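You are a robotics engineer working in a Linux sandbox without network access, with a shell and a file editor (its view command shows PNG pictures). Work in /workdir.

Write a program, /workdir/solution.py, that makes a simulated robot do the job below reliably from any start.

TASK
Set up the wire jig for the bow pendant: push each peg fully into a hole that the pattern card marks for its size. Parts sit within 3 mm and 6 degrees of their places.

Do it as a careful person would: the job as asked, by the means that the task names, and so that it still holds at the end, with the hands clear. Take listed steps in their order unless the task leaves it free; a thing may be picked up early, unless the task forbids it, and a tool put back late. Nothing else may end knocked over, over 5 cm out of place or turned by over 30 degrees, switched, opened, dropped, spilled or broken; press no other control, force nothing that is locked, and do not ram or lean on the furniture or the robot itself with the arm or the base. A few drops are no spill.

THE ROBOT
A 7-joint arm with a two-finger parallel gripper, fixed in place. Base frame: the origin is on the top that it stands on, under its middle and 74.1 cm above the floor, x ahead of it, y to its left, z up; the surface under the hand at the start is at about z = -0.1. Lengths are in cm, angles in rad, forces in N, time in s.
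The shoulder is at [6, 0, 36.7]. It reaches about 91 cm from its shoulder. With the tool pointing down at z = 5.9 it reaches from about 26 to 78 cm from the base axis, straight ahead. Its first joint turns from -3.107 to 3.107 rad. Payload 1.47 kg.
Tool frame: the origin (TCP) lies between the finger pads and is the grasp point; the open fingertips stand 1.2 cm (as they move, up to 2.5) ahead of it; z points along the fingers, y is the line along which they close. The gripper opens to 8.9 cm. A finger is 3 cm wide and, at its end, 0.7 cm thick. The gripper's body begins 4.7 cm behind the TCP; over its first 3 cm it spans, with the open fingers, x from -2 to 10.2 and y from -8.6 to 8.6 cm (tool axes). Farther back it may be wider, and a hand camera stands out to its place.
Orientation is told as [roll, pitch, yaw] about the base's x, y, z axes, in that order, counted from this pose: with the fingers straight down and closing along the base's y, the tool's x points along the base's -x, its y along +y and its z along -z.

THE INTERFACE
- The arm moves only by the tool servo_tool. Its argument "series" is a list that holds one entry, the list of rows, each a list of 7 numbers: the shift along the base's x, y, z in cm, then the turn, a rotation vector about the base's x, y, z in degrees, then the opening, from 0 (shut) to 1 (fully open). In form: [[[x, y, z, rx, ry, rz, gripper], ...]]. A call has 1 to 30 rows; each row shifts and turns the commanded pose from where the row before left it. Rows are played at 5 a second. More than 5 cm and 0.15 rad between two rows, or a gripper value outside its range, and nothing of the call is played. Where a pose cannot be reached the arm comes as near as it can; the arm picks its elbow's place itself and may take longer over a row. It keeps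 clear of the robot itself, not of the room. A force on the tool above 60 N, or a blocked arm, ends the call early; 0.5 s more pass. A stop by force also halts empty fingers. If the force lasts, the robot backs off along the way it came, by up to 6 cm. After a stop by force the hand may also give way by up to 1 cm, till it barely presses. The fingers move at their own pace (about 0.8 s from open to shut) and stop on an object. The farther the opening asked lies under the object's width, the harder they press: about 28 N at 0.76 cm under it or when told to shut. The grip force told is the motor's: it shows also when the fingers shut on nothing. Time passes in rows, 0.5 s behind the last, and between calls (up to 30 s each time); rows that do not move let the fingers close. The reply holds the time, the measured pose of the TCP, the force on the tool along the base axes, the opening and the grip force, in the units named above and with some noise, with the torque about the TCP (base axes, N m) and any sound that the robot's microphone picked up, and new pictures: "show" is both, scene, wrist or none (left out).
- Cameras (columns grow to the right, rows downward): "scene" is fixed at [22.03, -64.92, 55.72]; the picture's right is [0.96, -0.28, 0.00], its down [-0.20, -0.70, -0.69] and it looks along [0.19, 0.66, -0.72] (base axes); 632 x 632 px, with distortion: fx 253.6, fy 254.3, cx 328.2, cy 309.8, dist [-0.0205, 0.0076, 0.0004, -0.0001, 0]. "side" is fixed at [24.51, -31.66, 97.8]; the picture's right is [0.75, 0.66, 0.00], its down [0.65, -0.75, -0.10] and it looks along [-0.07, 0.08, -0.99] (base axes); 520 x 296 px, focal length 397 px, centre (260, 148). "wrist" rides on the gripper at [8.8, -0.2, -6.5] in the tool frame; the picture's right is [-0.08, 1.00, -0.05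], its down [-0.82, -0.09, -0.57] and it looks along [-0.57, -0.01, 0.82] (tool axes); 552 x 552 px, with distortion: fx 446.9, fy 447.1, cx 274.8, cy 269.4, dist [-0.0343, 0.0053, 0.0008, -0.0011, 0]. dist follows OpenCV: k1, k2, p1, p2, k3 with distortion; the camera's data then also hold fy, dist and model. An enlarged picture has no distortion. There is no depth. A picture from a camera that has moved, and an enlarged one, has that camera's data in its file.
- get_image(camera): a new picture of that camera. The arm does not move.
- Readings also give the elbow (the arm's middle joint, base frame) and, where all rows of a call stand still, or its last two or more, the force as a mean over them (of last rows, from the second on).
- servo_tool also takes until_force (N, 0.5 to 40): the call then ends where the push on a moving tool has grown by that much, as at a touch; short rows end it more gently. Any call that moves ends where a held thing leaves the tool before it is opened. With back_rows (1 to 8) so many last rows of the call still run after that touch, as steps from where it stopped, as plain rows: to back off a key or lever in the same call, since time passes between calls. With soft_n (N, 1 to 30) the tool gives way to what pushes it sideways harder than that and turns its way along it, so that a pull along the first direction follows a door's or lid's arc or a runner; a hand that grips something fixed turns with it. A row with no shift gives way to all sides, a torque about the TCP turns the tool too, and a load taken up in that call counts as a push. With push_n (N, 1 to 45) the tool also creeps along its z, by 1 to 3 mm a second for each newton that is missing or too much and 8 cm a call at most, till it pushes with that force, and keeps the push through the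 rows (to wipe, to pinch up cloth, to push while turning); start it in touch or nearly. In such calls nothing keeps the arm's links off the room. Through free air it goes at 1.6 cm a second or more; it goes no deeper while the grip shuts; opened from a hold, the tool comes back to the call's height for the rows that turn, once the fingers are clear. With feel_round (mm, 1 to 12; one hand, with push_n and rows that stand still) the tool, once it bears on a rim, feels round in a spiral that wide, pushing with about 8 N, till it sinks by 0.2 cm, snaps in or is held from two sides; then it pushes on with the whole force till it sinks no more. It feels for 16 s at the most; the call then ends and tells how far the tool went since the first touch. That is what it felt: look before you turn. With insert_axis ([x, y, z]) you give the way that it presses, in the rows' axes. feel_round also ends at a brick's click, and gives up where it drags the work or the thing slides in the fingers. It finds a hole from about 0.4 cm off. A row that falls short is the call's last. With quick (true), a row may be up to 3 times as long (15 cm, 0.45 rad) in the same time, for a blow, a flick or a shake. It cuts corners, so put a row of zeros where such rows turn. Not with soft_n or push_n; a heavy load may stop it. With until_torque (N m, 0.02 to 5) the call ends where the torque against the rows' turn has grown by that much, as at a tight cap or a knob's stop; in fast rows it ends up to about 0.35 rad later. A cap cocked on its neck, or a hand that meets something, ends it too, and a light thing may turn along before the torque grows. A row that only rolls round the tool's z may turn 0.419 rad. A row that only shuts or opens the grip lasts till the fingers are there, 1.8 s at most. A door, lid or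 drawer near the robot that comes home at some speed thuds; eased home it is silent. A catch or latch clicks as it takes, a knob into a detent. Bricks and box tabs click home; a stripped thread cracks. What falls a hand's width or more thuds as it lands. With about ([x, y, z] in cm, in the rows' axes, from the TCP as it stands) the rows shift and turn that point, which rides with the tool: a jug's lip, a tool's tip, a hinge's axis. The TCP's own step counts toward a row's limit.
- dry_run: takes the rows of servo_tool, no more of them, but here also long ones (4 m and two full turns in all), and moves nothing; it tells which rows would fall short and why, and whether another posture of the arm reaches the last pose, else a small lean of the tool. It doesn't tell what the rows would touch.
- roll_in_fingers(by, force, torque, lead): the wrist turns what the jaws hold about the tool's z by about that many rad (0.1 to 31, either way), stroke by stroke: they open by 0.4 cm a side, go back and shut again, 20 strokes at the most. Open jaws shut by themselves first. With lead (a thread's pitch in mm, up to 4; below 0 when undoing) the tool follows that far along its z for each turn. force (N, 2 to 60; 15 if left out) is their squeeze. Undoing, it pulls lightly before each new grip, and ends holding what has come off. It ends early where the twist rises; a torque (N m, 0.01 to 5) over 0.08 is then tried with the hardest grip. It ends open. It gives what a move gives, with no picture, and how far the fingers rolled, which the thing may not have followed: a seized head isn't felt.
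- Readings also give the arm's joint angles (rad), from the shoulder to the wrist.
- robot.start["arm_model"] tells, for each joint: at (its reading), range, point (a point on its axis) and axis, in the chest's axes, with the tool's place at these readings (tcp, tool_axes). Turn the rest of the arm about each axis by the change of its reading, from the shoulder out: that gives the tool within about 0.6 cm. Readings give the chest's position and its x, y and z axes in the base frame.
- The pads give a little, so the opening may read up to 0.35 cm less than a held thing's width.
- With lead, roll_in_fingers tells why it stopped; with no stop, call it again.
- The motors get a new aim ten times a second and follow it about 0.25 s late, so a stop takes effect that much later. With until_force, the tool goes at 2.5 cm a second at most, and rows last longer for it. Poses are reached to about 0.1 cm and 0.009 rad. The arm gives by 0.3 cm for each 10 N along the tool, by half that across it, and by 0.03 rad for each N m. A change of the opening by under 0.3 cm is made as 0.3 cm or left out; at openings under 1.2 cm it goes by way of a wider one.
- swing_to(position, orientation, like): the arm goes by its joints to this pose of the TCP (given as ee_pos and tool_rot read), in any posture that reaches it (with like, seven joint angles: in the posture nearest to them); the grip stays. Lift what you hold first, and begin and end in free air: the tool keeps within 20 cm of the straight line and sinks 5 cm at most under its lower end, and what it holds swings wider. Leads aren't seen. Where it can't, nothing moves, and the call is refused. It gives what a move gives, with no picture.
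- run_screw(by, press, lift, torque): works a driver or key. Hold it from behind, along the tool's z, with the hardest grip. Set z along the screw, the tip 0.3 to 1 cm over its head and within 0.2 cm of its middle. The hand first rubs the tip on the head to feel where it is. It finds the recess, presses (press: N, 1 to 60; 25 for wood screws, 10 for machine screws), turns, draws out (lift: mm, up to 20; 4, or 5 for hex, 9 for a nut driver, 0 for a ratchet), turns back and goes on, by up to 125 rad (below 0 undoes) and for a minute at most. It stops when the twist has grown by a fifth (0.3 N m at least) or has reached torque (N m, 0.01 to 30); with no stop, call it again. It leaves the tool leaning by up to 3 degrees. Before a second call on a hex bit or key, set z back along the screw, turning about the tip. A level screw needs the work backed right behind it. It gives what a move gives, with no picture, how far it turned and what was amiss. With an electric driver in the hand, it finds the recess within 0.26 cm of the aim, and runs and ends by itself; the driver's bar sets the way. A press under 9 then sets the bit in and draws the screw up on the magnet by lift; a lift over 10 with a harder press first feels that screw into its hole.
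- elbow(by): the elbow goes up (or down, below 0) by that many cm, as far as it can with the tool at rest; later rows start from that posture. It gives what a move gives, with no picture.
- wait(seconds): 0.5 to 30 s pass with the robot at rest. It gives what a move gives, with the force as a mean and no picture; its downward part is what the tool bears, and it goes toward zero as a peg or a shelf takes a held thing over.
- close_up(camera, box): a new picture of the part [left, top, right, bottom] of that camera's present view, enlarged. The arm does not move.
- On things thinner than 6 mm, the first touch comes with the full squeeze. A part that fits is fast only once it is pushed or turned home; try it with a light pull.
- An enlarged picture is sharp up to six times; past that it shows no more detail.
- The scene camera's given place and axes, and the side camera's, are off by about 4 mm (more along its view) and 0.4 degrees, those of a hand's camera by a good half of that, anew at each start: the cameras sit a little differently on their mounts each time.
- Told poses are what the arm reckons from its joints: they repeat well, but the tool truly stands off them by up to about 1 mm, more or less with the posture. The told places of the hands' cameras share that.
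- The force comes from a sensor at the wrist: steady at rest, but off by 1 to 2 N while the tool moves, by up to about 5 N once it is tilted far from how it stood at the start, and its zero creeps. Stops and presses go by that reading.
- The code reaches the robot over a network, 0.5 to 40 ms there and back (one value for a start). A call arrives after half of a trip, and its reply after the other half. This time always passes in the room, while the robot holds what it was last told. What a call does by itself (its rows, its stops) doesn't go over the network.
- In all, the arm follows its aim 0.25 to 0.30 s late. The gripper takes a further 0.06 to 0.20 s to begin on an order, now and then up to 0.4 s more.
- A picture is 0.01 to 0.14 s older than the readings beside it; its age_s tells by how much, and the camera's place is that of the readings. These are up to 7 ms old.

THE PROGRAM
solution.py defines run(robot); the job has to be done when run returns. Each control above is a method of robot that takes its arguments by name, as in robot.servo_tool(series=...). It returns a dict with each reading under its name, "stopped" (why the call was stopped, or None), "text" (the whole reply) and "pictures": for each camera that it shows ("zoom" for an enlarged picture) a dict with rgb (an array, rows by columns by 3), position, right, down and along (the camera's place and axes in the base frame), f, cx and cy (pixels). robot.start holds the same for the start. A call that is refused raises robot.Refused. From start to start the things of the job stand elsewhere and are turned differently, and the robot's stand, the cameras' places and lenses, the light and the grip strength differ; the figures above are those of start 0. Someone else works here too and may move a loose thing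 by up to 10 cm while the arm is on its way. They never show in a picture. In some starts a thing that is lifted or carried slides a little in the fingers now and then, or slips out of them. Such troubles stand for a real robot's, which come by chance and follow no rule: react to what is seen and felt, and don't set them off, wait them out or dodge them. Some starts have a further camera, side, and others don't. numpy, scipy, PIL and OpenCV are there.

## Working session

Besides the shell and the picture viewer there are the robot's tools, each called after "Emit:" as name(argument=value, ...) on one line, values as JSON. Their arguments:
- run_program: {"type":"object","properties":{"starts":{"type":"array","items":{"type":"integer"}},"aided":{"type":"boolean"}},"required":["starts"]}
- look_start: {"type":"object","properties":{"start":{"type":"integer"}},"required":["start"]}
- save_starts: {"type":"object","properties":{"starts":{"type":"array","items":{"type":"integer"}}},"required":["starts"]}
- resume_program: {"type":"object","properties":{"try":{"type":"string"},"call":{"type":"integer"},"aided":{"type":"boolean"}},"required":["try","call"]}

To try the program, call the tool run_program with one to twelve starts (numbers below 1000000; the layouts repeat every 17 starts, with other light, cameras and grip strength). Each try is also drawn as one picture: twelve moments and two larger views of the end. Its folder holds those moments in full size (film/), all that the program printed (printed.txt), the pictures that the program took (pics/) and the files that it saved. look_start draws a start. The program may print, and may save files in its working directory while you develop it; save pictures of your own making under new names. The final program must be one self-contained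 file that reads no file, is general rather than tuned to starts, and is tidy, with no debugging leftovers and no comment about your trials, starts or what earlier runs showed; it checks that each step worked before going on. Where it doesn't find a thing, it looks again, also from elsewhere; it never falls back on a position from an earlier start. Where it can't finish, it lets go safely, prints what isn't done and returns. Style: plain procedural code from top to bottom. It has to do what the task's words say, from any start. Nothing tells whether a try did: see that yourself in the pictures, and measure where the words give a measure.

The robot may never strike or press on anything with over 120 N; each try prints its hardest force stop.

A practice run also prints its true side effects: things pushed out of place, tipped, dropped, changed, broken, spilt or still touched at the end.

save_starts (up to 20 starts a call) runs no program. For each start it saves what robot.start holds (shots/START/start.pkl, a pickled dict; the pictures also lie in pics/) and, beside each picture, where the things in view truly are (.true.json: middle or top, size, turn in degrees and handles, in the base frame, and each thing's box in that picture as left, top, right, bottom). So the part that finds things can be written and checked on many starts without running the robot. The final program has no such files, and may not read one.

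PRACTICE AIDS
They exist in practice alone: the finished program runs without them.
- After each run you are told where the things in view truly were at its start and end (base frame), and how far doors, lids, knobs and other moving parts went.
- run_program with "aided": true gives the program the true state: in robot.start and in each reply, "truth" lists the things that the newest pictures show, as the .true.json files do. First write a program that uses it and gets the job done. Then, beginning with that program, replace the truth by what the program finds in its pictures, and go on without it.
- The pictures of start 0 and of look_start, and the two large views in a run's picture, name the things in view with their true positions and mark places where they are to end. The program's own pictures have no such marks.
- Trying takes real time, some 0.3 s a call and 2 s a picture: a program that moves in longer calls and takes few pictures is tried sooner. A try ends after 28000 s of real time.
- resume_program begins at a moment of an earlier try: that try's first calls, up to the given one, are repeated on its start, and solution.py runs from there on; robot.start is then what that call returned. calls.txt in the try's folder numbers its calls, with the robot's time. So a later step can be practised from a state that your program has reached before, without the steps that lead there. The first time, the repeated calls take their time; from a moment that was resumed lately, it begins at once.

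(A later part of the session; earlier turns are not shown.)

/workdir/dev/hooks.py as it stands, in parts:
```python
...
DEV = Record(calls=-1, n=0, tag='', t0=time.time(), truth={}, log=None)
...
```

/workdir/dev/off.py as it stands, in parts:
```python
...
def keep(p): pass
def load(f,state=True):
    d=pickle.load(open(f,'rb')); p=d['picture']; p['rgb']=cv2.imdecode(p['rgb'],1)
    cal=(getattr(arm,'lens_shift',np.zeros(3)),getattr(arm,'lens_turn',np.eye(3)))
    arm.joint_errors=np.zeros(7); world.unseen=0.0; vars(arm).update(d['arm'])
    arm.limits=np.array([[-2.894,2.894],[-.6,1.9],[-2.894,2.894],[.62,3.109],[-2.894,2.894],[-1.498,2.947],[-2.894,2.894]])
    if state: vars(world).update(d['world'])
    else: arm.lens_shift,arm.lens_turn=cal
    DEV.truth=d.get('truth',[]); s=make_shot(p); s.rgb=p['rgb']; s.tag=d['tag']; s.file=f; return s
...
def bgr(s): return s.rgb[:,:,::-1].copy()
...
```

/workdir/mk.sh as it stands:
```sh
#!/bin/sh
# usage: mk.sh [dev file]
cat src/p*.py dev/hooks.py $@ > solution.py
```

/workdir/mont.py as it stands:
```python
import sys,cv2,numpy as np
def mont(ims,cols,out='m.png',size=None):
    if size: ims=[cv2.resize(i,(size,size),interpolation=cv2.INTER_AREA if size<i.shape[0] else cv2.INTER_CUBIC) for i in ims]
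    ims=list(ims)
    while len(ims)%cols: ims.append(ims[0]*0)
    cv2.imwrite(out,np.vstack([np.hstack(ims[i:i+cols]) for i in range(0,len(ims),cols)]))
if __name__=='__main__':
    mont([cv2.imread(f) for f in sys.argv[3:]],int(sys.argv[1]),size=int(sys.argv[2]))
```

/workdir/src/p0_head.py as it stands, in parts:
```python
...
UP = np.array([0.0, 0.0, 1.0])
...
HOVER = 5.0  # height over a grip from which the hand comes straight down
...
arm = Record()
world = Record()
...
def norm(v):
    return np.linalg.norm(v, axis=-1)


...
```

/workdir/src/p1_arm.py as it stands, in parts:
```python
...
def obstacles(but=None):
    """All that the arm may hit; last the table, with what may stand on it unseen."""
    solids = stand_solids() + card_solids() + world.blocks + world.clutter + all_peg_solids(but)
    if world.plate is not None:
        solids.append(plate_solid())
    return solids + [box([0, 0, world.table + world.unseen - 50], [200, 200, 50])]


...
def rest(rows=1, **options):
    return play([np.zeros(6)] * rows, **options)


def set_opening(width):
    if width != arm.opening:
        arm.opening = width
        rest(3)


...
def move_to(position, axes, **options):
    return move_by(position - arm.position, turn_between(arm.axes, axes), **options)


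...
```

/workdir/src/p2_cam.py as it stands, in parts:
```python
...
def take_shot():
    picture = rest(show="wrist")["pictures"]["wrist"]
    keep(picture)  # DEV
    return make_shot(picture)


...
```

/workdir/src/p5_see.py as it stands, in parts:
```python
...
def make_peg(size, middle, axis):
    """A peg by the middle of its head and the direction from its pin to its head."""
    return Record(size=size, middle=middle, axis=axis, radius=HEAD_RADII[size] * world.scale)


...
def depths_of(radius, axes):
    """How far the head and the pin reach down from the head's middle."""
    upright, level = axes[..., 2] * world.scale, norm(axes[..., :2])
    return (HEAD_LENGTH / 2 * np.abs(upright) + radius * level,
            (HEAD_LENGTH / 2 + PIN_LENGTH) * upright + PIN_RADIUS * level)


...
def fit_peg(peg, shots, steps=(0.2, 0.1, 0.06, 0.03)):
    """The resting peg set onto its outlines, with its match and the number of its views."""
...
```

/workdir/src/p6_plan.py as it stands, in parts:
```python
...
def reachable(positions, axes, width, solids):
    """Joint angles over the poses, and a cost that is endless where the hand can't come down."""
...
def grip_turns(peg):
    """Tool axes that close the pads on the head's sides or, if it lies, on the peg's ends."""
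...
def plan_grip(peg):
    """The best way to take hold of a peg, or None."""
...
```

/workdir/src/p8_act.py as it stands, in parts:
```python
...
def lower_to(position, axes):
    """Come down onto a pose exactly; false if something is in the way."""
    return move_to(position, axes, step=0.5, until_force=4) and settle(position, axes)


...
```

View /workdir/runs/027_start135/film.png

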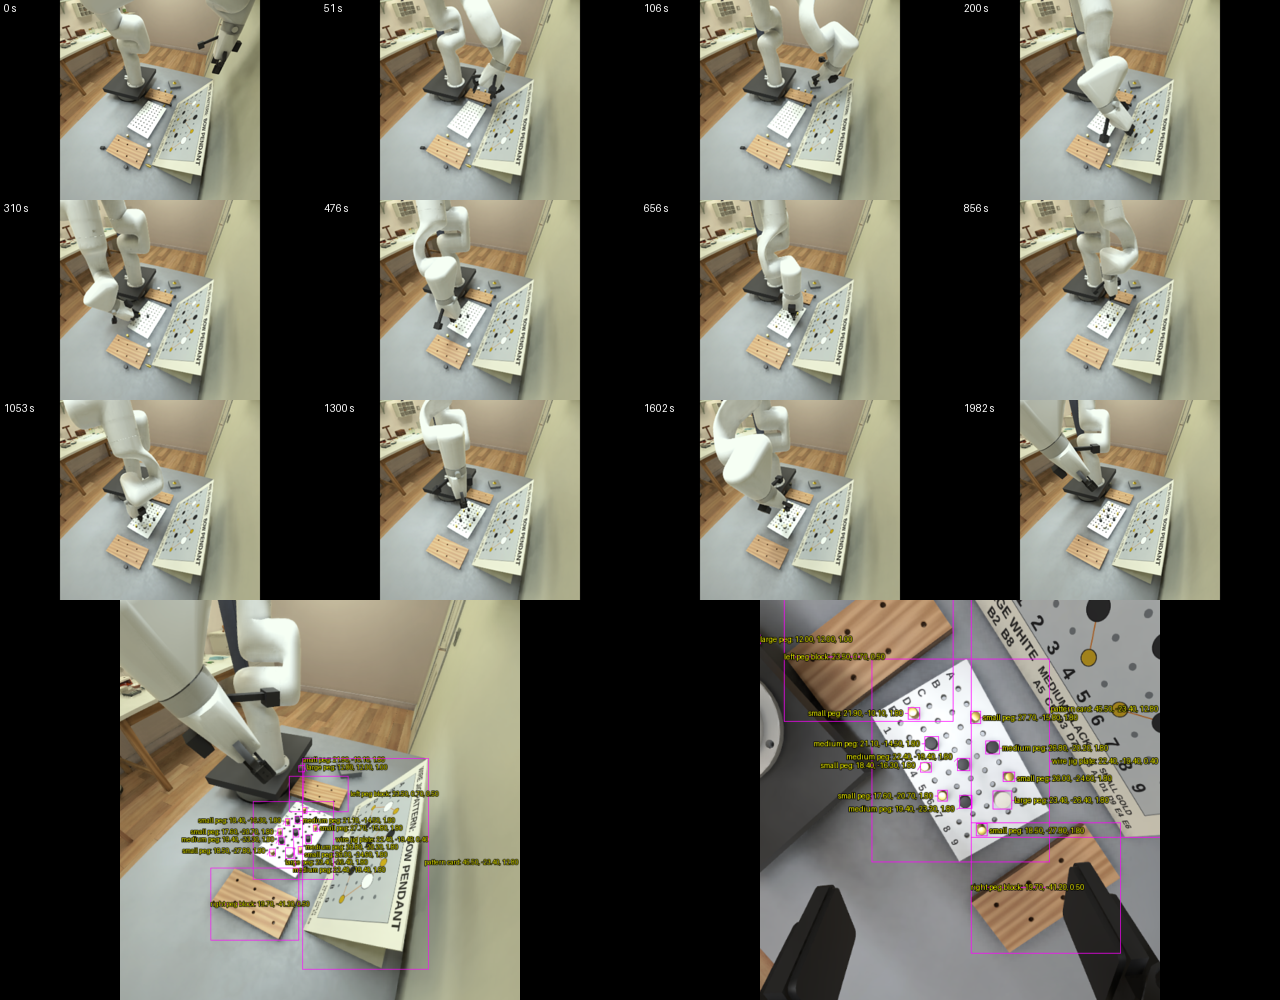

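```bash
cd /workdir && for d in runs/027_start135 runs/025_start118 runs/023_start101; do sed 's/  */ /g; s/\[ /[/g; s/ \]/]/g; s/\(\.[0-9][0-9]\)[0-9]*/\1/g' $d/log.txt | grep -A8 "PICK 2 \[20" | cut -c1-170; echo; done; grep -h -B3 "WIDTH" runs/0[12]*/log.txt | sed 's/  */ /g' | cut -c1-120 | grep -v "STOP\|way" | head -30
```

```text
[64] PICK 2 [20.72 7.25 1.57] [-0. 0. 1.] cost 2.86 seat [1.4 0. 2.84] [-0.47 0. -0.88] [0.31 -0.03 0. 2.91 0.21 0.74 0.12]
[65] glimpse 0.78 1.0 [0.12 0.1 0.08] 
[65] down [0.03 0.03 0.08] 
[65] WIDTH 1.48 2.25 [0.53 0.13 0.04]
[68] loose 2 [13.72 10.91 0.64] [0. -0. -1.] 0.71 2.0
[71] loose 2 [13.76 10.91 0.65] [-0. -0. -1.] 0.7 2.66
[71] NO GRIP 2 [13.76 10.91 0.65] [-0. -0. -1.]
[71] PICK 1 [35.01 3.23 1.56] [0. 0. 1.] cost 0.32 seat [-0.8 0. 1.93] [0. 0. -1.] [0.11 0.1 -0. 2.85 -0. 0.19 0.11]
[72] glimpse 0.72 1.0 [-0.1 0.06 -0.1] 

[82] PICK 2 [20.73 7.32 1.74] [-0. 0. 1.] cost 2.55 seat [1.4 0. 2.77] [-0.47 0. -0.88] [0.31 -0.03 0. 2.91 0.22 0.75 0.12]
[83] glimpse 0.61 1.0 [0.14 0.06 -0.16] 
[83] down [0.01 -0.02 -0.03] 
[84] held 0.59 [0.15 0. 0. 0.] 0.69 [0.17 0. -0.15 -0.05]
[84] over B2 [-0.62 0.13 -0.02 2.64 0.09 0.85 0.07]
[84] plate 13 25 0.28 [0.05 -0.03 0.]
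[84] STOP stopped in row 7: the force on the tool changed by as much as was asked; the commanded pose now lies on the row's line, as far along as the tool got
[84] push 3.5 -0.13 [-0.1 -0.2 1.7]
[85] held 0.59 [0. 0. 0. 0.] 0.61 [-0.01 0.02 0. 0.02]

[59] PICK 2 [20.78 7.38 1.5] [0. 0. 1.] cost 2.45 seat [0. 0. 2.42] [-0.47 0. -0.88] [0.75 0.02 -0.01 2.92 -0.42 0.67 -0.18]
[59] way [array([18., -13., 20.]), array([30., 8., 23.]), array([21., 8., 9.])]
[60] glimpse 0.8 1.0 [0. 0.1 0.04] 
[60] down [0.01 -0.01 0.05] 
[60] WIDTH 1.48 2.24 [-0.38 0.1 0.45]
[63] loose 2 [25.17 10.52 0.72] [-0.82 -0.58 0.] 0.74 3.0
[63] PICK 2 [25.17 10.52 0.72] [-0.82 -0.58 0.] cost 6.15 seat [-0. -0. 2.14] [0.96 -0. 0.28] [0.6 0.08 -0.01 2.86 -0.32 0.5 -2.85]
[64] glimpse 0.72 1.0 [0.04 0. -0.04] 
[64] down [0.05 0.03 -0.06] 

[54] PICK 1 [26.39 13.06 1.85] [0. 0. 1.] cost 0.99 seat [-0.4 0. 2.5] [-0.24 0. -0.97] [ 0.68 0.01 -0.01 2.88 -0.45 0.4
[55] glimpse 0.73 1.0 [ 0.04 0.04 -0.02] err [-0.01 -0.04 0.11] tilt 0/0
[55] down [ 0. -0.06 0.03] err [4.22 0.59 0.09] tilt 0/0
[55] WIDTH 0.79 1.56 [-0.33 -0.53 -0.17]
--
[60] glimpse 0.8 1.0 [0. 0.1 0.04] 
[60] down [ 0.01 -0.01 0.05] 
[60] WIDTH 1.48 2.24 [-0.38 0.1 0.45]
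--
[64] PICK 2 [20.72 7.25 1.57] [-0. 0. 1.] cost 2.86 seat [1.4 0. 2.84] [-0.47 0. -0.88] [ 0.31 -0.03 0. 2.91 0.21 0.74 0
[65] glimpse 0.78 1.0 [0.12 0.1 0.08] 
[65] down [0.03 0.03 0.08] 
[65] WIDTH 1.48 2.25 [0.53 0.13 0.04]
```

```bash
cd /workdir && cat res.py dev/b4.py; export OMP_NUM_THREADS=1; cat > /tmp/t.py <<'EOF'
exec(open('/workdir/dev/off.py').read())
ims=[]
for d,n in (('027_start135',64),('023_start101',59),('025_start118',82),('027_start135',77)):
    s=load(f'runs/{d}/k/{n:03d}.pkl'); ims.append(cv2.resize(bgr(s),(400,400)))
cv2.imwrite('/tmp/v.png',np.hstack(ims))
EOF
python3 /tmp/t.py
```

```text
"""usage: res.py rundir picture_index body.py  -> solution.py for resume_program"""
import sys,pickle,base64,glob,os,zlib
d,n,body=sys.argv[1],int(sys.argv[2]),sys.argv[3]
calls=sorted(int(os.path.basename(f).split('_')[0]) for f in glob.glob(d+'/pics/*_wrist.png'))[1:]
x=pickle.load(open(f'{d}/k/{n:03d}.pkl','rb'))
blob=base64.b64encode(zlib.compress(pickle.dumps((x['arm'],x['world'])))).decode()
open('/tmp/res_tail.py','w').write(f'''
import base64,zlib
def run(robot):
    a,w=pickle.loads(zlib.decompress(base64.b64decode("{blob}")))
    vars(arm).update(a); vars(world).update(w); world.shots=[]; arm.robot=robot
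    for p in world.loose: p.shots=[]
    take_readings(robot.start)
    body()
'''+open(body).read())
ref=sum(int(l[1:l.index(']')])<=n for l in open(d+'/log.txt') if 'REFUSED' in l)
os.system('./mk.sh /tmp/res_tail.py'); print('call',x.get('call'),x['tag'])
_tr = take_readings
def take_readings(reply):
    r=_tr(reply); trace('   at', reply['clock'], arm.position, arm.joints, np.degrees(turn_between(arm.axes, arm.axes*0+ turn_onto(arm.axes[:,2],-UP)@arm.axes)), reply['stopped']); return r
def body():
    world.clutter=[]
    trace(press_home(27))
    for r in (17.5,16):
        mid=arm.pivots[0]*[1,1,0]+r*heading(np.array(-0.3))+2.2*UP
        under_tips = make_peg(SMALL, (PAD_END + HEAD_LENGTH * world.scale / 2) * UP, -UP)
        positions, axes = poses_for(under_tips, UP, [mid])
        joints, costs = reachable(positions, axes, arm.width, obstacles())
        best = np.argmin(costs + 0.3 * norm(joints - arm.joints))
        plan = Record(position=positions[best], axes=axes[best], joints=joints[best])
        trace('r',r,costs[best],plan)
        if np.isfinite(costs[best]) and hover_over(plan):
            trace(lower_to(plan.position+0.3*UP, plan.axes))
            rise_to(plan.position[2]+HOVER)
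    look_at(world.plate.middle, 40)
```

View /tmp/v.png

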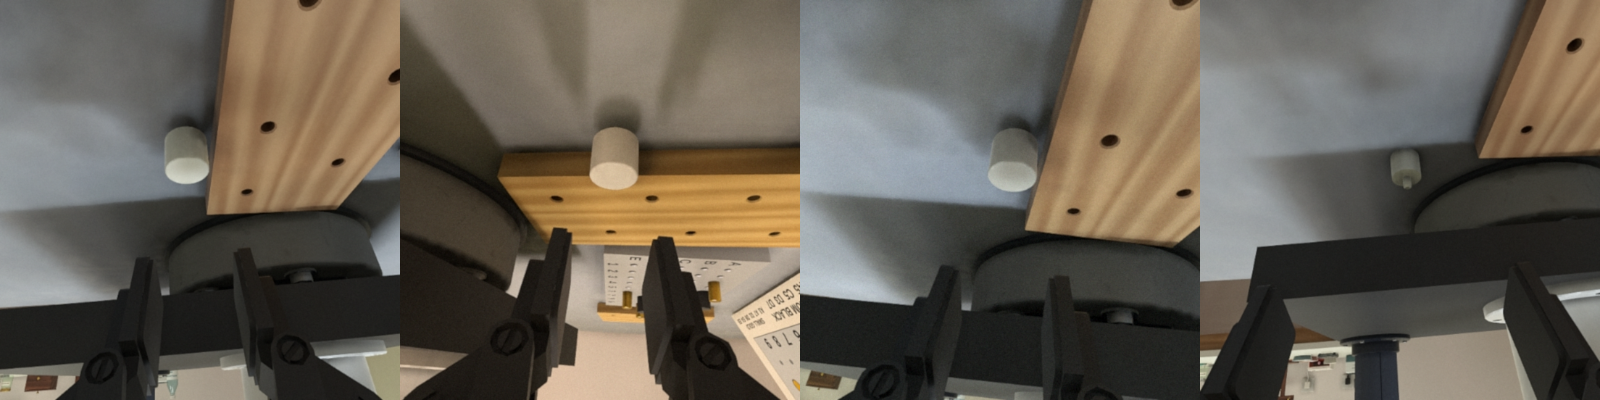

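```bash
cd /workdir && cat > dev/b5.py <<'EOF'
def body():
    arm.joint_errors=getattr(arm,'joint_errors',np.zeros(7))
    axes=arm.axes; position=arm.position-HOVER*UP
    def T(t):
        r=rest(show='wrist'); keep(r['pictures']['wrist'])
        p=min((t for t in DEV.truth if t['name']=='large peg'),key=lambda t:norm(arm.position-t['centre']),default=None)
        print(t,arm.width,p and (p['centre'],p['tilt'],(np.array(p['centre'])+0.45*UP-arm.position)@arm.axes))
    T('hover')
    seen=fit_peg(min(world.loose,key=lambda p:norm(p.middle-position)),[take_shot()],(0.05,0.025))
    position[:2]=(seen.middle-axes@[1.4,0,2.84])[:2]
    lower_to(position+2.2*UP,axes); T('2.2')
    move_to(position,axes,step=0.25,until_force=3); T('down')
    set_opening(1.45); T('shut'); T('shut')
EOF
python3 res.py runs/027_start135 64 dev/b5.py; grep -n "wrist" runs/027_start135/calls.txt | sed -n '65p' | cut -c1-150
```

```text
call 568 pick
```

```bash
cd /workdir && ls runs/027_start135/pics/*_wrist.png | sed 's/.*\///' | sort -n | sed -n '64,68p' | tr '\n' ' '; sed -n '566,576p' runs/027_start135/calls.txt | cut -c1-110
```

```text
577_wrist.png 588_wrist.png 621_wrist.png 634_wrist.png 636_wrist.png 566 944.2 s swing_to
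567 945.9 s swing_to
568 946.7 s servo_tool
569 948.6 s servo_tool
570 949.4 s servo_tool
571 950.1 s servo_tool
572 950.9 s servo_tool
573 951.7 s servo_tool
574 954.0 s servo_tool
575 955.6 s servo_tool
576 957.2 s servo_tool
```

Emit:
resume_program(try="027_start135", call=568, aided=true)

```text
start 135: the program ran to its end; ended at 953 s after 9 calls; force stops 0; side effects: none; picture: runs/028_start135/film.png
truly, at the start (base frame, cm): wire jig plate middle [22.4, -19.4, 0.4], turned -101.0 degrees; small peg middle [30.9, 7.9, 0.2], turned -3.0 degrees; medium peg middle [35.1, 3.3, 1.0], turned -91.0 degrees; small peg middle [29.5, -6.6, 0.2], turned 164.0 degrees; large peg middle [20.8, 7.3, 1.0], turned -87.0 degrees; small peg middle [26.6, 6.6, 1.0], turned -77.0 degrees; medium peg middle [33.8, -5.5, 1.0], turned 148.0 degrees; medium peg middle [22.9, -48.1, 1.0], turned -54.0 degrees; small peg middle [16.3, -34.3, 1.0], turned -127.0 degrees; large peg middle [29.5, -35.5, 1.0], turned 127.0 degrees; small peg middle [31.0, -39.6, 1.0], turned 87.0 degrees; medium peg middle [6.7, -44.4, 0.4], turned -75.0 degrees; small peg middle [32.3, -44.0, 0.2], turned 86.0 degrees; pattern card middle [45.5, -23.4, 12.8], turned -96.0 degrees; brooch back middle [31.5, 17.7, 3.0], turned -63.0 degrees; steel bench block middle [31.5, 17.7, 0.9], turned -63.0 degrees
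truly, at the end (base frame, cm): wire jig plate middle [22.4, -19.4, 0.4], turned -101.0 degrees; small peg middle [27.7, -15.8, 1.8], turned 59.0 degrees; medium peg middle [35.1, 3.3, 1.0], turned -91.0 degrees; small peg middle [17.6, -20.7, 1.8], turned 0.0 degrees; large peg middle [13.8, 11.0, 1.0], turned -149.0 degrees; small peg middle [18.4, -16.4, 1.8], turned -151.0 degrees; medium peg middle [26.8, -20.2, 1.8], turned 118.0 degrees; medium peg middle [22.9, -48.1, 1.0], turned -54.0 degrees; small peg middle [26.0, -24.6, 1.8], turned -143.0 degrees; large peg middle [23.4, -26.4, 1.8], turned 128.0 degrees; small peg middle [21.9, -10.1, 1.8], turned 147.0 degrees; medium peg middle [22.4, -19.4, 1.8], turned -90.0 degrees; small peg middle [18.5, -27.8, 1.8], turned 111.0 degrees; left peg block middle [23.5, 0.7, 0.5], turned -95.0 degrees; brooch back middle [31.5, 17.7, 3.0], turned -63.0 degrees; steel bench block middle [31.5, 17.7, 0.9], turned -63.0 degrees
hover 3.28 ([20.8, 7.3, 1.0], 0, array([3.86, 0.  , 7.3 ]))
2.2 3.28 ([13.8, 11.0, 1.0], 180, array([-3.73, -3.69,  8.18]))
down 3.28 ([13.8, 11.0, 1.0], 180, array([-4.71, -3.7 ,  6.29]))
shut 1.48 ([13.8, 11.0, 1.0], 180, array([-4.71, -3.7 ,  6.28]))
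shut 1.48 ([13.8, 11.0, 1.0], 180, array([-4.71, -3.7 ,  6.28]))
```

```bash
cd /workdir && ./mk.sh && export OMP_NUM_THREADS=1 OPENBLAS_NUM_THREADS=1; cat > /tmp/t.py <<'EOF'
exec(open('/workdir/dev/off.py').read())
load('runs/027_start135/k/075.pkl'); world.loose=[]; world.failed_grips=[]
for xy in ((13.76,10.91),(12,11.9)):
  for ax in (-UP,UP):
    peg=make_peg(2,np.r_[xy,world.table+max(depths_of(1.1*world.scale,ax))],ax); world.loose=[peg]
    solids,turns=obstacles(but=peg),grip_turns(peg)
    j,c=reachable(peg.middle - 2.6 * turns[:, :, 2] + UP, turns, 3.0, solids)
    ok=np.isfinite(c); print(xy,ax,ok.sum(), plan_grip(peg) is not None)
    if ax[2]<0:
        for t,cc,jj in list(zip(turns[ok],c[ok],j[ok]))[:12]: print('   ',t[:,2],'x',t[:,0],ax@t,round(cc,2),jj)
EOF
python3 /tmp/t.py
```

```text
(13.76, 10.91) [-0. -0. -1.] 0 False
(13.76, 10.91) [0. 0. 1.] 0 False
(12, 11.9) [-0. -0. -1.] 0 False
(12, 11.9) [0. 0. 1.] 0 False
```

```bash
cd /workdir && ls && wc -l src/*.py && cat mk.sh final.sh && cat src/p6*.py
```

```text
__pycache__
bak
dev
dump.py
ed.py
fin.py
final.sh
lg.sh
m.png
m2.png
m_scene.png
m_wrist.png
mk.sh
mont.py
pics
res.py
runs
shots
solution.py
src
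start0
sum.py
t.py
t2.py
t3.py
t4.py
  147 src/p0_head.py
  304 src/p1_arm.py
  130 src/p2_cam.py
  226 src/p3_grid.py
   72 src/p4_jig.py
  343 src/p5_see.py
  264 src/p6_plan.py
  125 src/p7_survey.py
  371 src/p8_act.py
 1982 total
#!/bin/sh
# usage: mk.sh [dev file]
cat src/p*.py dev/hooks.py $@ > solution.py
#!/bin/sh
cat src/p*.py | grep -v '# DEV$' > ${1:-solution.py}


# ---------------------------------------------------------------- planning grips

def pads_beyond(middles, ways):
    """How far the pads reach from points in given directions, all in the tool frame."""
    ends = np.array([[-PAD_HALF, 0, PAD_END], [PAD_HALF, 0, PAD_END]])
    return ((ends - middles[..., None, :]) * ways[..., None, :]).sum(-1).max(-1)


def pin_free(middles, axes):
    """How far the pin of a held peg stands out below the pads once the peg is upright."""
    free = (HEAD_LENGTH / 2 + PIN_LENGTH) * world.scale - pads_beyond(middles, -axes)
    return np.where((axes[..., 2] < -0.6) & (axes[..., 0] > -0.63), free, -1.0)


def pad_cover(points):
    """1 for points well within the pads' faces, falling to 0 near their edges."""
    margin = np.minimum(PAD_HALF - np.abs(points[..., 0]), PAD_END - points[..., 2])
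    return np.clip((margin - 0.15) / 0.4, 0, 1)


def reachable(positions, axes, width, solids):
    """Joint angles over the poses, and a cost that is endless where the hand can't come down."""
    joints, costs = np.zeros((len(axes), 7)), np.full(len(axes), np.inf)
    left = np.ones(len(axes), bool)
    for posture in POSTURES:
        if left.any():
            low, fits = inverse(positions[left], axes[left], posture=posture)
            high, fits_high = inverse(positions[left] + HOVER * UP, axes[left], low)
            gap = np.minimum(body_gap(low, width, solids), body_gap(high, width, solids))
            fits &= fits_high & (gap > 0.4) & (np.abs(high - low).max(1) < 0.8)
            cost = (0.4 * np.maximum(2 - gap, 0) + np.maximum(np.abs(low[:, 6]) - 2.6, 0)
                    + np.maximum(0.9 - low[:, 3], 0) + np.maximum(np.abs(low[:, 4]) - 1.6, 0)
                    + 4 * np.maximum(np.abs(low[:, 2]) - 0.6, 0) + 0.05 * norm(high - arm.joints))
            joints[left], costs[left] = high, np.where(fits, cost, np.inf)
            left = np.isinf(costs) & (norm((positions - arm.pivots[0])[:, :2]) < 30)
    return joints, costs


def crowding(positions, axes, width, solids):
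    """A cost for fingers that come close to the solids, endless where they'd touch."""
    balls = finger_balls(width, 0.4)
    gap = tool_gap(balls[balls[:, 2] > -0.6], positions, axes, solids)
    return np.where(gap > 0.08, 6 * np.maximum(0.65 - gap, 0) ** 2, np.inf)


def solids_round(peg):
    """All solids but the peg and the floor under it."""
    return [solid for solid in obstacles(but=peg)
            if corners(solid)[:, 2].max() > peg.middle[2] - 0.45
            or distance_to(solid, np.r_[peg.middle[:2], solid.centre[2]]) > 0]


def grip_turns(peg):
    """Tool axes that close the pads on the head's sides or, if it lies, on the peg's ends."""
    if abs(peg.axis[2]) > 0.99:
        rows = lattice(circle(24), np.radians(range(-63, 64, 7)), [0])
    else:
        yaws = math.atan2(peg.axis[1], peg.axis[0]) + circle(4)
        rows = lattice(yaws[::2], np.radians(range(-64, 65, 4)), (0, -0.15, 0.15, -0.3, 0.3))
        if abs(peg.axis[2]) < 0.12:
            rows = np.vstack([rows, lattice(yaws[1::2], np.radians(range(-56, 57, 8)), [0])])
    return (turn(rows[:, 2:] * peg.axis) @ turn(rows[:, :1] * UP)
            @ turn(rows[:, 1:2] * [0, 1, 0]) @ TOOL_DOWN)


def drop_to_lie(radius, middles, axes):
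    """How far the pads reach below a held peg that is laid down; endless if it can't be."""
    down = unit(UP - axes[..., 2:] * axes)
    can_lie = (down[..., 2] > 0.5) & (down[..., 0] < 0.6)
    return np.where(can_lie, pads_beyond(middles, down) - radius, np.inf)


def hold_cost(peg, middles, axes):
    """A cost for ways to hold a peg: least if it's firm and the pin can go straight in."""
    shifts = np.linspace(-0.47, 0.47, 20) * HEAD_LENGTH * world.scale
    contact = sum(pad_cover(middles + shift * axes) for shift in shifts) / len(shifts)
    free, drop = pin_free(middles, axes), drop_to_lie(peg.radius, middles, axes)
    # What can be done with the peg next: put it in, stand it up, lay it down or set it on its head.
    next_step = np.select(
        [free > 0.5, free > 0.2, drop < 0.6, axes[:, 2] > 0.9],
        [1.5 * np.maximum(1.3 - free, 0), 4, 5 + 3 * np.maximum(drop + 0.1, 0), 9], np.inf)
    by_ends = (np.abs(axes[:, 1]) > 0.9) * (2 - 3 * np.minimum(drop, 0))
    return (np.where(contact > 0.05, 5 * np.maximum(0.65 - contact, 0) ** 2, np.inf) + next_step
            + 0.3 * np.abs(middles[:, 0]) + by_ends)


def plan_grip(peg):
    """The best way to take hold of a peg, or None."""
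    solids, turns = obstacles(but=peg), grip_turns(peg)
    turn_costs = reachable(peg.middle - 2.6 * turns[:, :, 2] + UP, turns, 3.0, solids)[1]
    turn_costs += norm(turns[:, :2, 2]) + 4 * np.abs(turns[:, 2, 1])
    for middle, axes in world.failed_grips:
        if norm(middle - peg.middle) < 1.5:
            turn_costs += 2.5 * (norm(turn_between(turns, axes)) < 0.4)
    seats = lattice(np.linspace(-2.2, 2.2, 23), [0], np.arange(1.3, 3.5, 0.07))
    which = np.repeat(np.flatnonzero(np.isfinite(turn_costs)), len(seats))
    axes, middles = turns[which], np.resize(seats, (len(which), 3))
    held_axes = peg.axis @ axes
    middles[:, 1] = held_axes[:, 1] * PIN_LENGTH * world.scale / 2
    positions = peg.middle - (axes @ middles[..., None])[..., 0]
    widths = np.where(np.abs(held_axes[:, 1]) > 0.9,
                      (HEAD_LENGTH + PIN_LENGTH) * world.scale, 2 * peg.radius)
    lowest = (peg.middle[2] - pads_beyond(middles, -axes[:, 2])
              - np.abs(axes[:, 2, 1]) * (widths / 2 + 1.1))
    costs = turn_costs[which] + hold_cost(peg, middles, held_axes)
    costs[lowest < floor_under(peg.middle[None])[0] + 0.04] = np.inf
    order, around, best = np.argsort(costs)[:np.isfinite(costs).sum()], solids_round(peg), None
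    for batch in np.array_split(order, 1 + len(order) // 300):
        if not len(batch) or (best and best.cost < costs[batch[0]] + 0.1):
            break
        for width, slack in itertools.product(set(widths[batch]), (1.0, 0.7, 0.45)):
            rows = batch[widths[batch] == width]
            totals = (costs[rows] + 1.5 * (1 - slack)
                      + crowding(positions[rows], axes[rows], width + slack, around))
            better = totals < (best.cost if best else np.inf)
            if better.any():
                rows, totals = rows[better], totals[better]
                joints, reach = reachable(positions[rows], axes[rows], width + slack, solids)
                index = np.argmin(np.where(np.isfinite(reach), totals, np.inf))
                if np.isfinite(reach[index]):
                    best = Record(position=positions[rows[index]], axes=axes[rows[index]],
                                  joints=joints[index], width=width, opening=width + slack,
                                  cost=totals[index])
    return best


def pushing_poses(peg, balls):
    """Poses in which the shut fingers would be in a peg's place and clear of all else."""
    rows = world.dice.uniform(-1, 1, (80000, 5)) * [math.pi, 1.1, 0.85, 2.0, 2.0]
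    axes = Rotation.from_euler("ZYX", rows[:, :3]).as_matrix() @ TOOL_DOWN
    ends = np.vstack([corners(part) for part in finger_boxes(SHUT)])
    heights = floor_under(peg.middle[None]) + 0.15 - (axes[:, 2] @ ends.T).min(1)
    positions = np.column_stack([peg.middle[:2] + rows[:, 3:] - PAD_END * axes[:, :2, 2], heights])
    hand_gaps = tool_gap(hand_balls(SHUT), positions, axes, obstacles(but=peg))
    fit = np.flatnonzero(hand_gaps > 0.5)[:3000]
    fit = fit[tool_gap(balls, positions[fit], axes[fit], peg_solids(peg)) < -0.25]
    fit = fit[tool_gap(balls, positions[fit], axes[fit], solids_round(peg)) > 0.3]
    return positions[fit], axes[fit]


def plan_nudge(peg):
    """A level stroke of the shut fingers that pushes a boxed-in peg into the open, or None."""
    balls, solids, around = finger_balls(SHUT), obstacles(but=peg), solids_round(peg)
    positions, axes = pushing_poses(peg, balls)
    shifts = np.vstack([length * heading(circle(60)) for length in (2, 3.5, 5, 7)])
    paths = peg.middle + np.linspace(0, 1, 8)[:, None] * shifts[:, None]
    shifts = shifts[(gap_of(paths, 0.0, around) > gap_of(paths[:, :1], 0.0, around, 1.5) - 0.1)
                    & (np.ptp(floor_under(paths), axis=1) == 0)]
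    if not len(axes) or not len(shifts):
        return None
    which, shifts = world.dice.integers(len(axes), size=3000), world.dice.choice(shifts, 3000)
    starts = positions[which] - world.dice.uniform(1.5, 5, (3000, 1)) * unit(shifts)
    axes, goals = axes[which], (peg.middle + shifts)[:, None]
    run_ups = tool_gap(balls, starts, axes, peg_solids(peg))
    strokes = shifts + run_ups[:, None] * unit(shifts)
    costs = (norm(axes[:, :2, 2]) + 0.1 * (norm(strokes) + norm(goals[:, 0] - world.plate.middle))
             - gap_of(goals, 0.0, around, 3.0) - gap_of(goals + 5 * UP, 0.0, around, 6.0))
    for share in np.linspace(0, 1, 6):
        costs += crowding(starts + share * strokes, axes, SHUT, around)
    fit = np.flatnonzero(np.isfinite(costs) & (run_ups > 0.3))
    joints, reach = reachable(starts[fit], axes[fit], SHUT, solids)
    end_joints, end_reach = reachable(starts[fit] + strokes[fit], axes[fit], SHUT, solids)
    costs = np.where(norm(end_joints - joints) < 1, costs[fit] + reach + end_reach, np.inf)
    trace("  nudges", len(positions), len(fit), np.isfinite(costs).sum())  # DEV
    if np.isinf(costs).all():
        return None
    best = fit[np.argmin(costs)]
    return Record(position=starts[best], axes=axes[best], joints=joints[np.argmin(costs)],
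                  stroke=strokes[best])


def poses_for(held, axis, middles, count=24):
    """Tool poses, turned all round, that have the held peg at these places and at that slant."""
    tilt = turn_onto(TOOL_DOWN @ held.axis, axis)
    axes = np.tile(turn(circle(count)[:, None] * UP) @ tilt @ TOOL_DOWN, (len(middles), 1, 1))
    return np.repeat(middles, count, axis=0) - axes @ held.middle, axes


def seated(hole):
    middle = world.plate.holes[hole] + HEAD_LENGTH * world.scale / 2 * UP
    return make_peg(world.pattern[hole], middle, UP)


def open_holes(size):
    return [hole for hole, marked in world.pattern.items()
            if marked == size and hole not in world.placed]


def free_holes(size):
    """The open holes for that size on which no stray peg lies."""
    strays = [solid for peg in world.loose for solid in peg_solids(peg)]
    return [hole for hole in open_holes(size)
            if all(distance_to(solid, seated(hole).middle - 0.3 * UP) > seated(hole).radius
                   for solid in strays)]


def plan_insertion(holes):
    """The hole that the held peg gets to best, with the tool's pose over it, or None."""
    positions, axes = poses_for(arm.held, UP, [seated(hole).middle for hole in holes])
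    joints, costs = reachable(positions, axes, arm.width + LET_GO, obstacles())
    costs += crowding(positions, axes, arm.width + LET_GO, all_peg_solids() + card_solids())
    costs += np.repeat([world.failed_holes.count(hole) for hole in holes], len(costs) // len(holes))
    best = np.argmin(costs)
    if np.isinf(costs[best]):
        return None
    return Record(hole=holes[best * len(holes) // len(costs)], position=positions[best],
                  axes=axes[best], joints=joints[best])


def plan_press(hole):
    """The pose with the shut fingertips on a seated peg; if need be, leaning on one's edge."""
    for lean in (0, 0.2, 0.4):
        axis, touch = turn([lean, 0, 0]) @ -UP, np.array([0, -0.85 * (lean > 0), PAD_END])
        under_tips = make_peg(SMALL, touch - HEAD_LENGTH * world.scale / 2 * axis, axis)
        positions, axes = poses_for(under_tips, UP, [seated(hole).middle])
        joints, costs = reachable(positions, axes, SHUT, obstacles())
        best = np.argmin(costs + 0.3 * norm(joints - arm.joints))
        if np.isfinite(costs[best]):
            return Record(position=positions[best], axes=axes[best], joints=joints[best])
    return None


def bare_spots():
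    """Spots on the table that have nothing near them and look plain all round."""
    spots = flat_points(world.plate.middle, world.plate.axes, (48, 28), 4.0).reshape(-1, 3)
    spots[:, 2] = world.table
    spots = spots[gap_of(spots[:, None], 0.0, obstacles()[:-1], 6.0) > 5]
    patches = spots[:, None] + flat_points(np.zeros(3), np.eye(3), (4, 4), 0.5).reshape(-1, 3)
    plain, views = np.zeros((2,) + patches.shape[:2])
    for shot in world.shots:
        seen, pixels = shows(shot, patches, screens()), project(shot, patches)
        tint = colour_at(shot, pixels) - shot.usual
        plain += (seen & (norm(sample(blur(shot.edges, 2.5), pixels)) < 0.3)
                  & (np.abs(tint[..., 0] - tint[..., 2]) < 0.2))
        views += seen
    return spots[(plain > 0.5 * views).mean(1) > 0.97]


def plan_set_down():
    """Where to stand or lay the held peg so that it can be gripped better, or None."""
    held, spots, solids = arm.held, bare_spots(), obstacles()
    if not len(spots):
        return None
    if pin_free(held.middle, held.axis) > 0.15:
        axis = UP
    elif held.axis[2] > 0.9:
        axis = -UP
    else:
        axis = unit(TOOL_DOWN @ held.axis * [1, 1, 0])
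    positions, axes = poses_for(held, axis, spots + max(depths_of(held.radius, axis)) * UP, 12)
    joints, costs = reachable(positions, axes, arm.width + LET_GO, solids)
    middles, ways = positions + axes @ held.middle, axes @ held.axis
    next_axes = (turn(np.arctan2(ways[:, 1:2], ways[:, :1]) * UP)
                 @ turn([0, 0 if axis[2] > 0 else 1.05, 0]) @ TOOL_DOWN)
    next_costs = reachable(middles - 3 * next_axes[:, :, 2] + UP, next_axes, 3.0, solids)[1]
    costs += 2 * np.minimum(next_costs, 3) + world.dice.uniform(0, 0.2, len(costs))
    costs += 0.04 * norm(positions - arm.position) + 0.02 * norm(middles - world.plate.middle)
    best = np.argmin(costs)
    trace("  set down", len(spots), middles[best], ways[best], costs[best], next_costs[best])  # DEV
    if np.isinf(costs[best]):
        return None
    return Record(position=positions[best], axes=axes[best], joints=joints[best])
```

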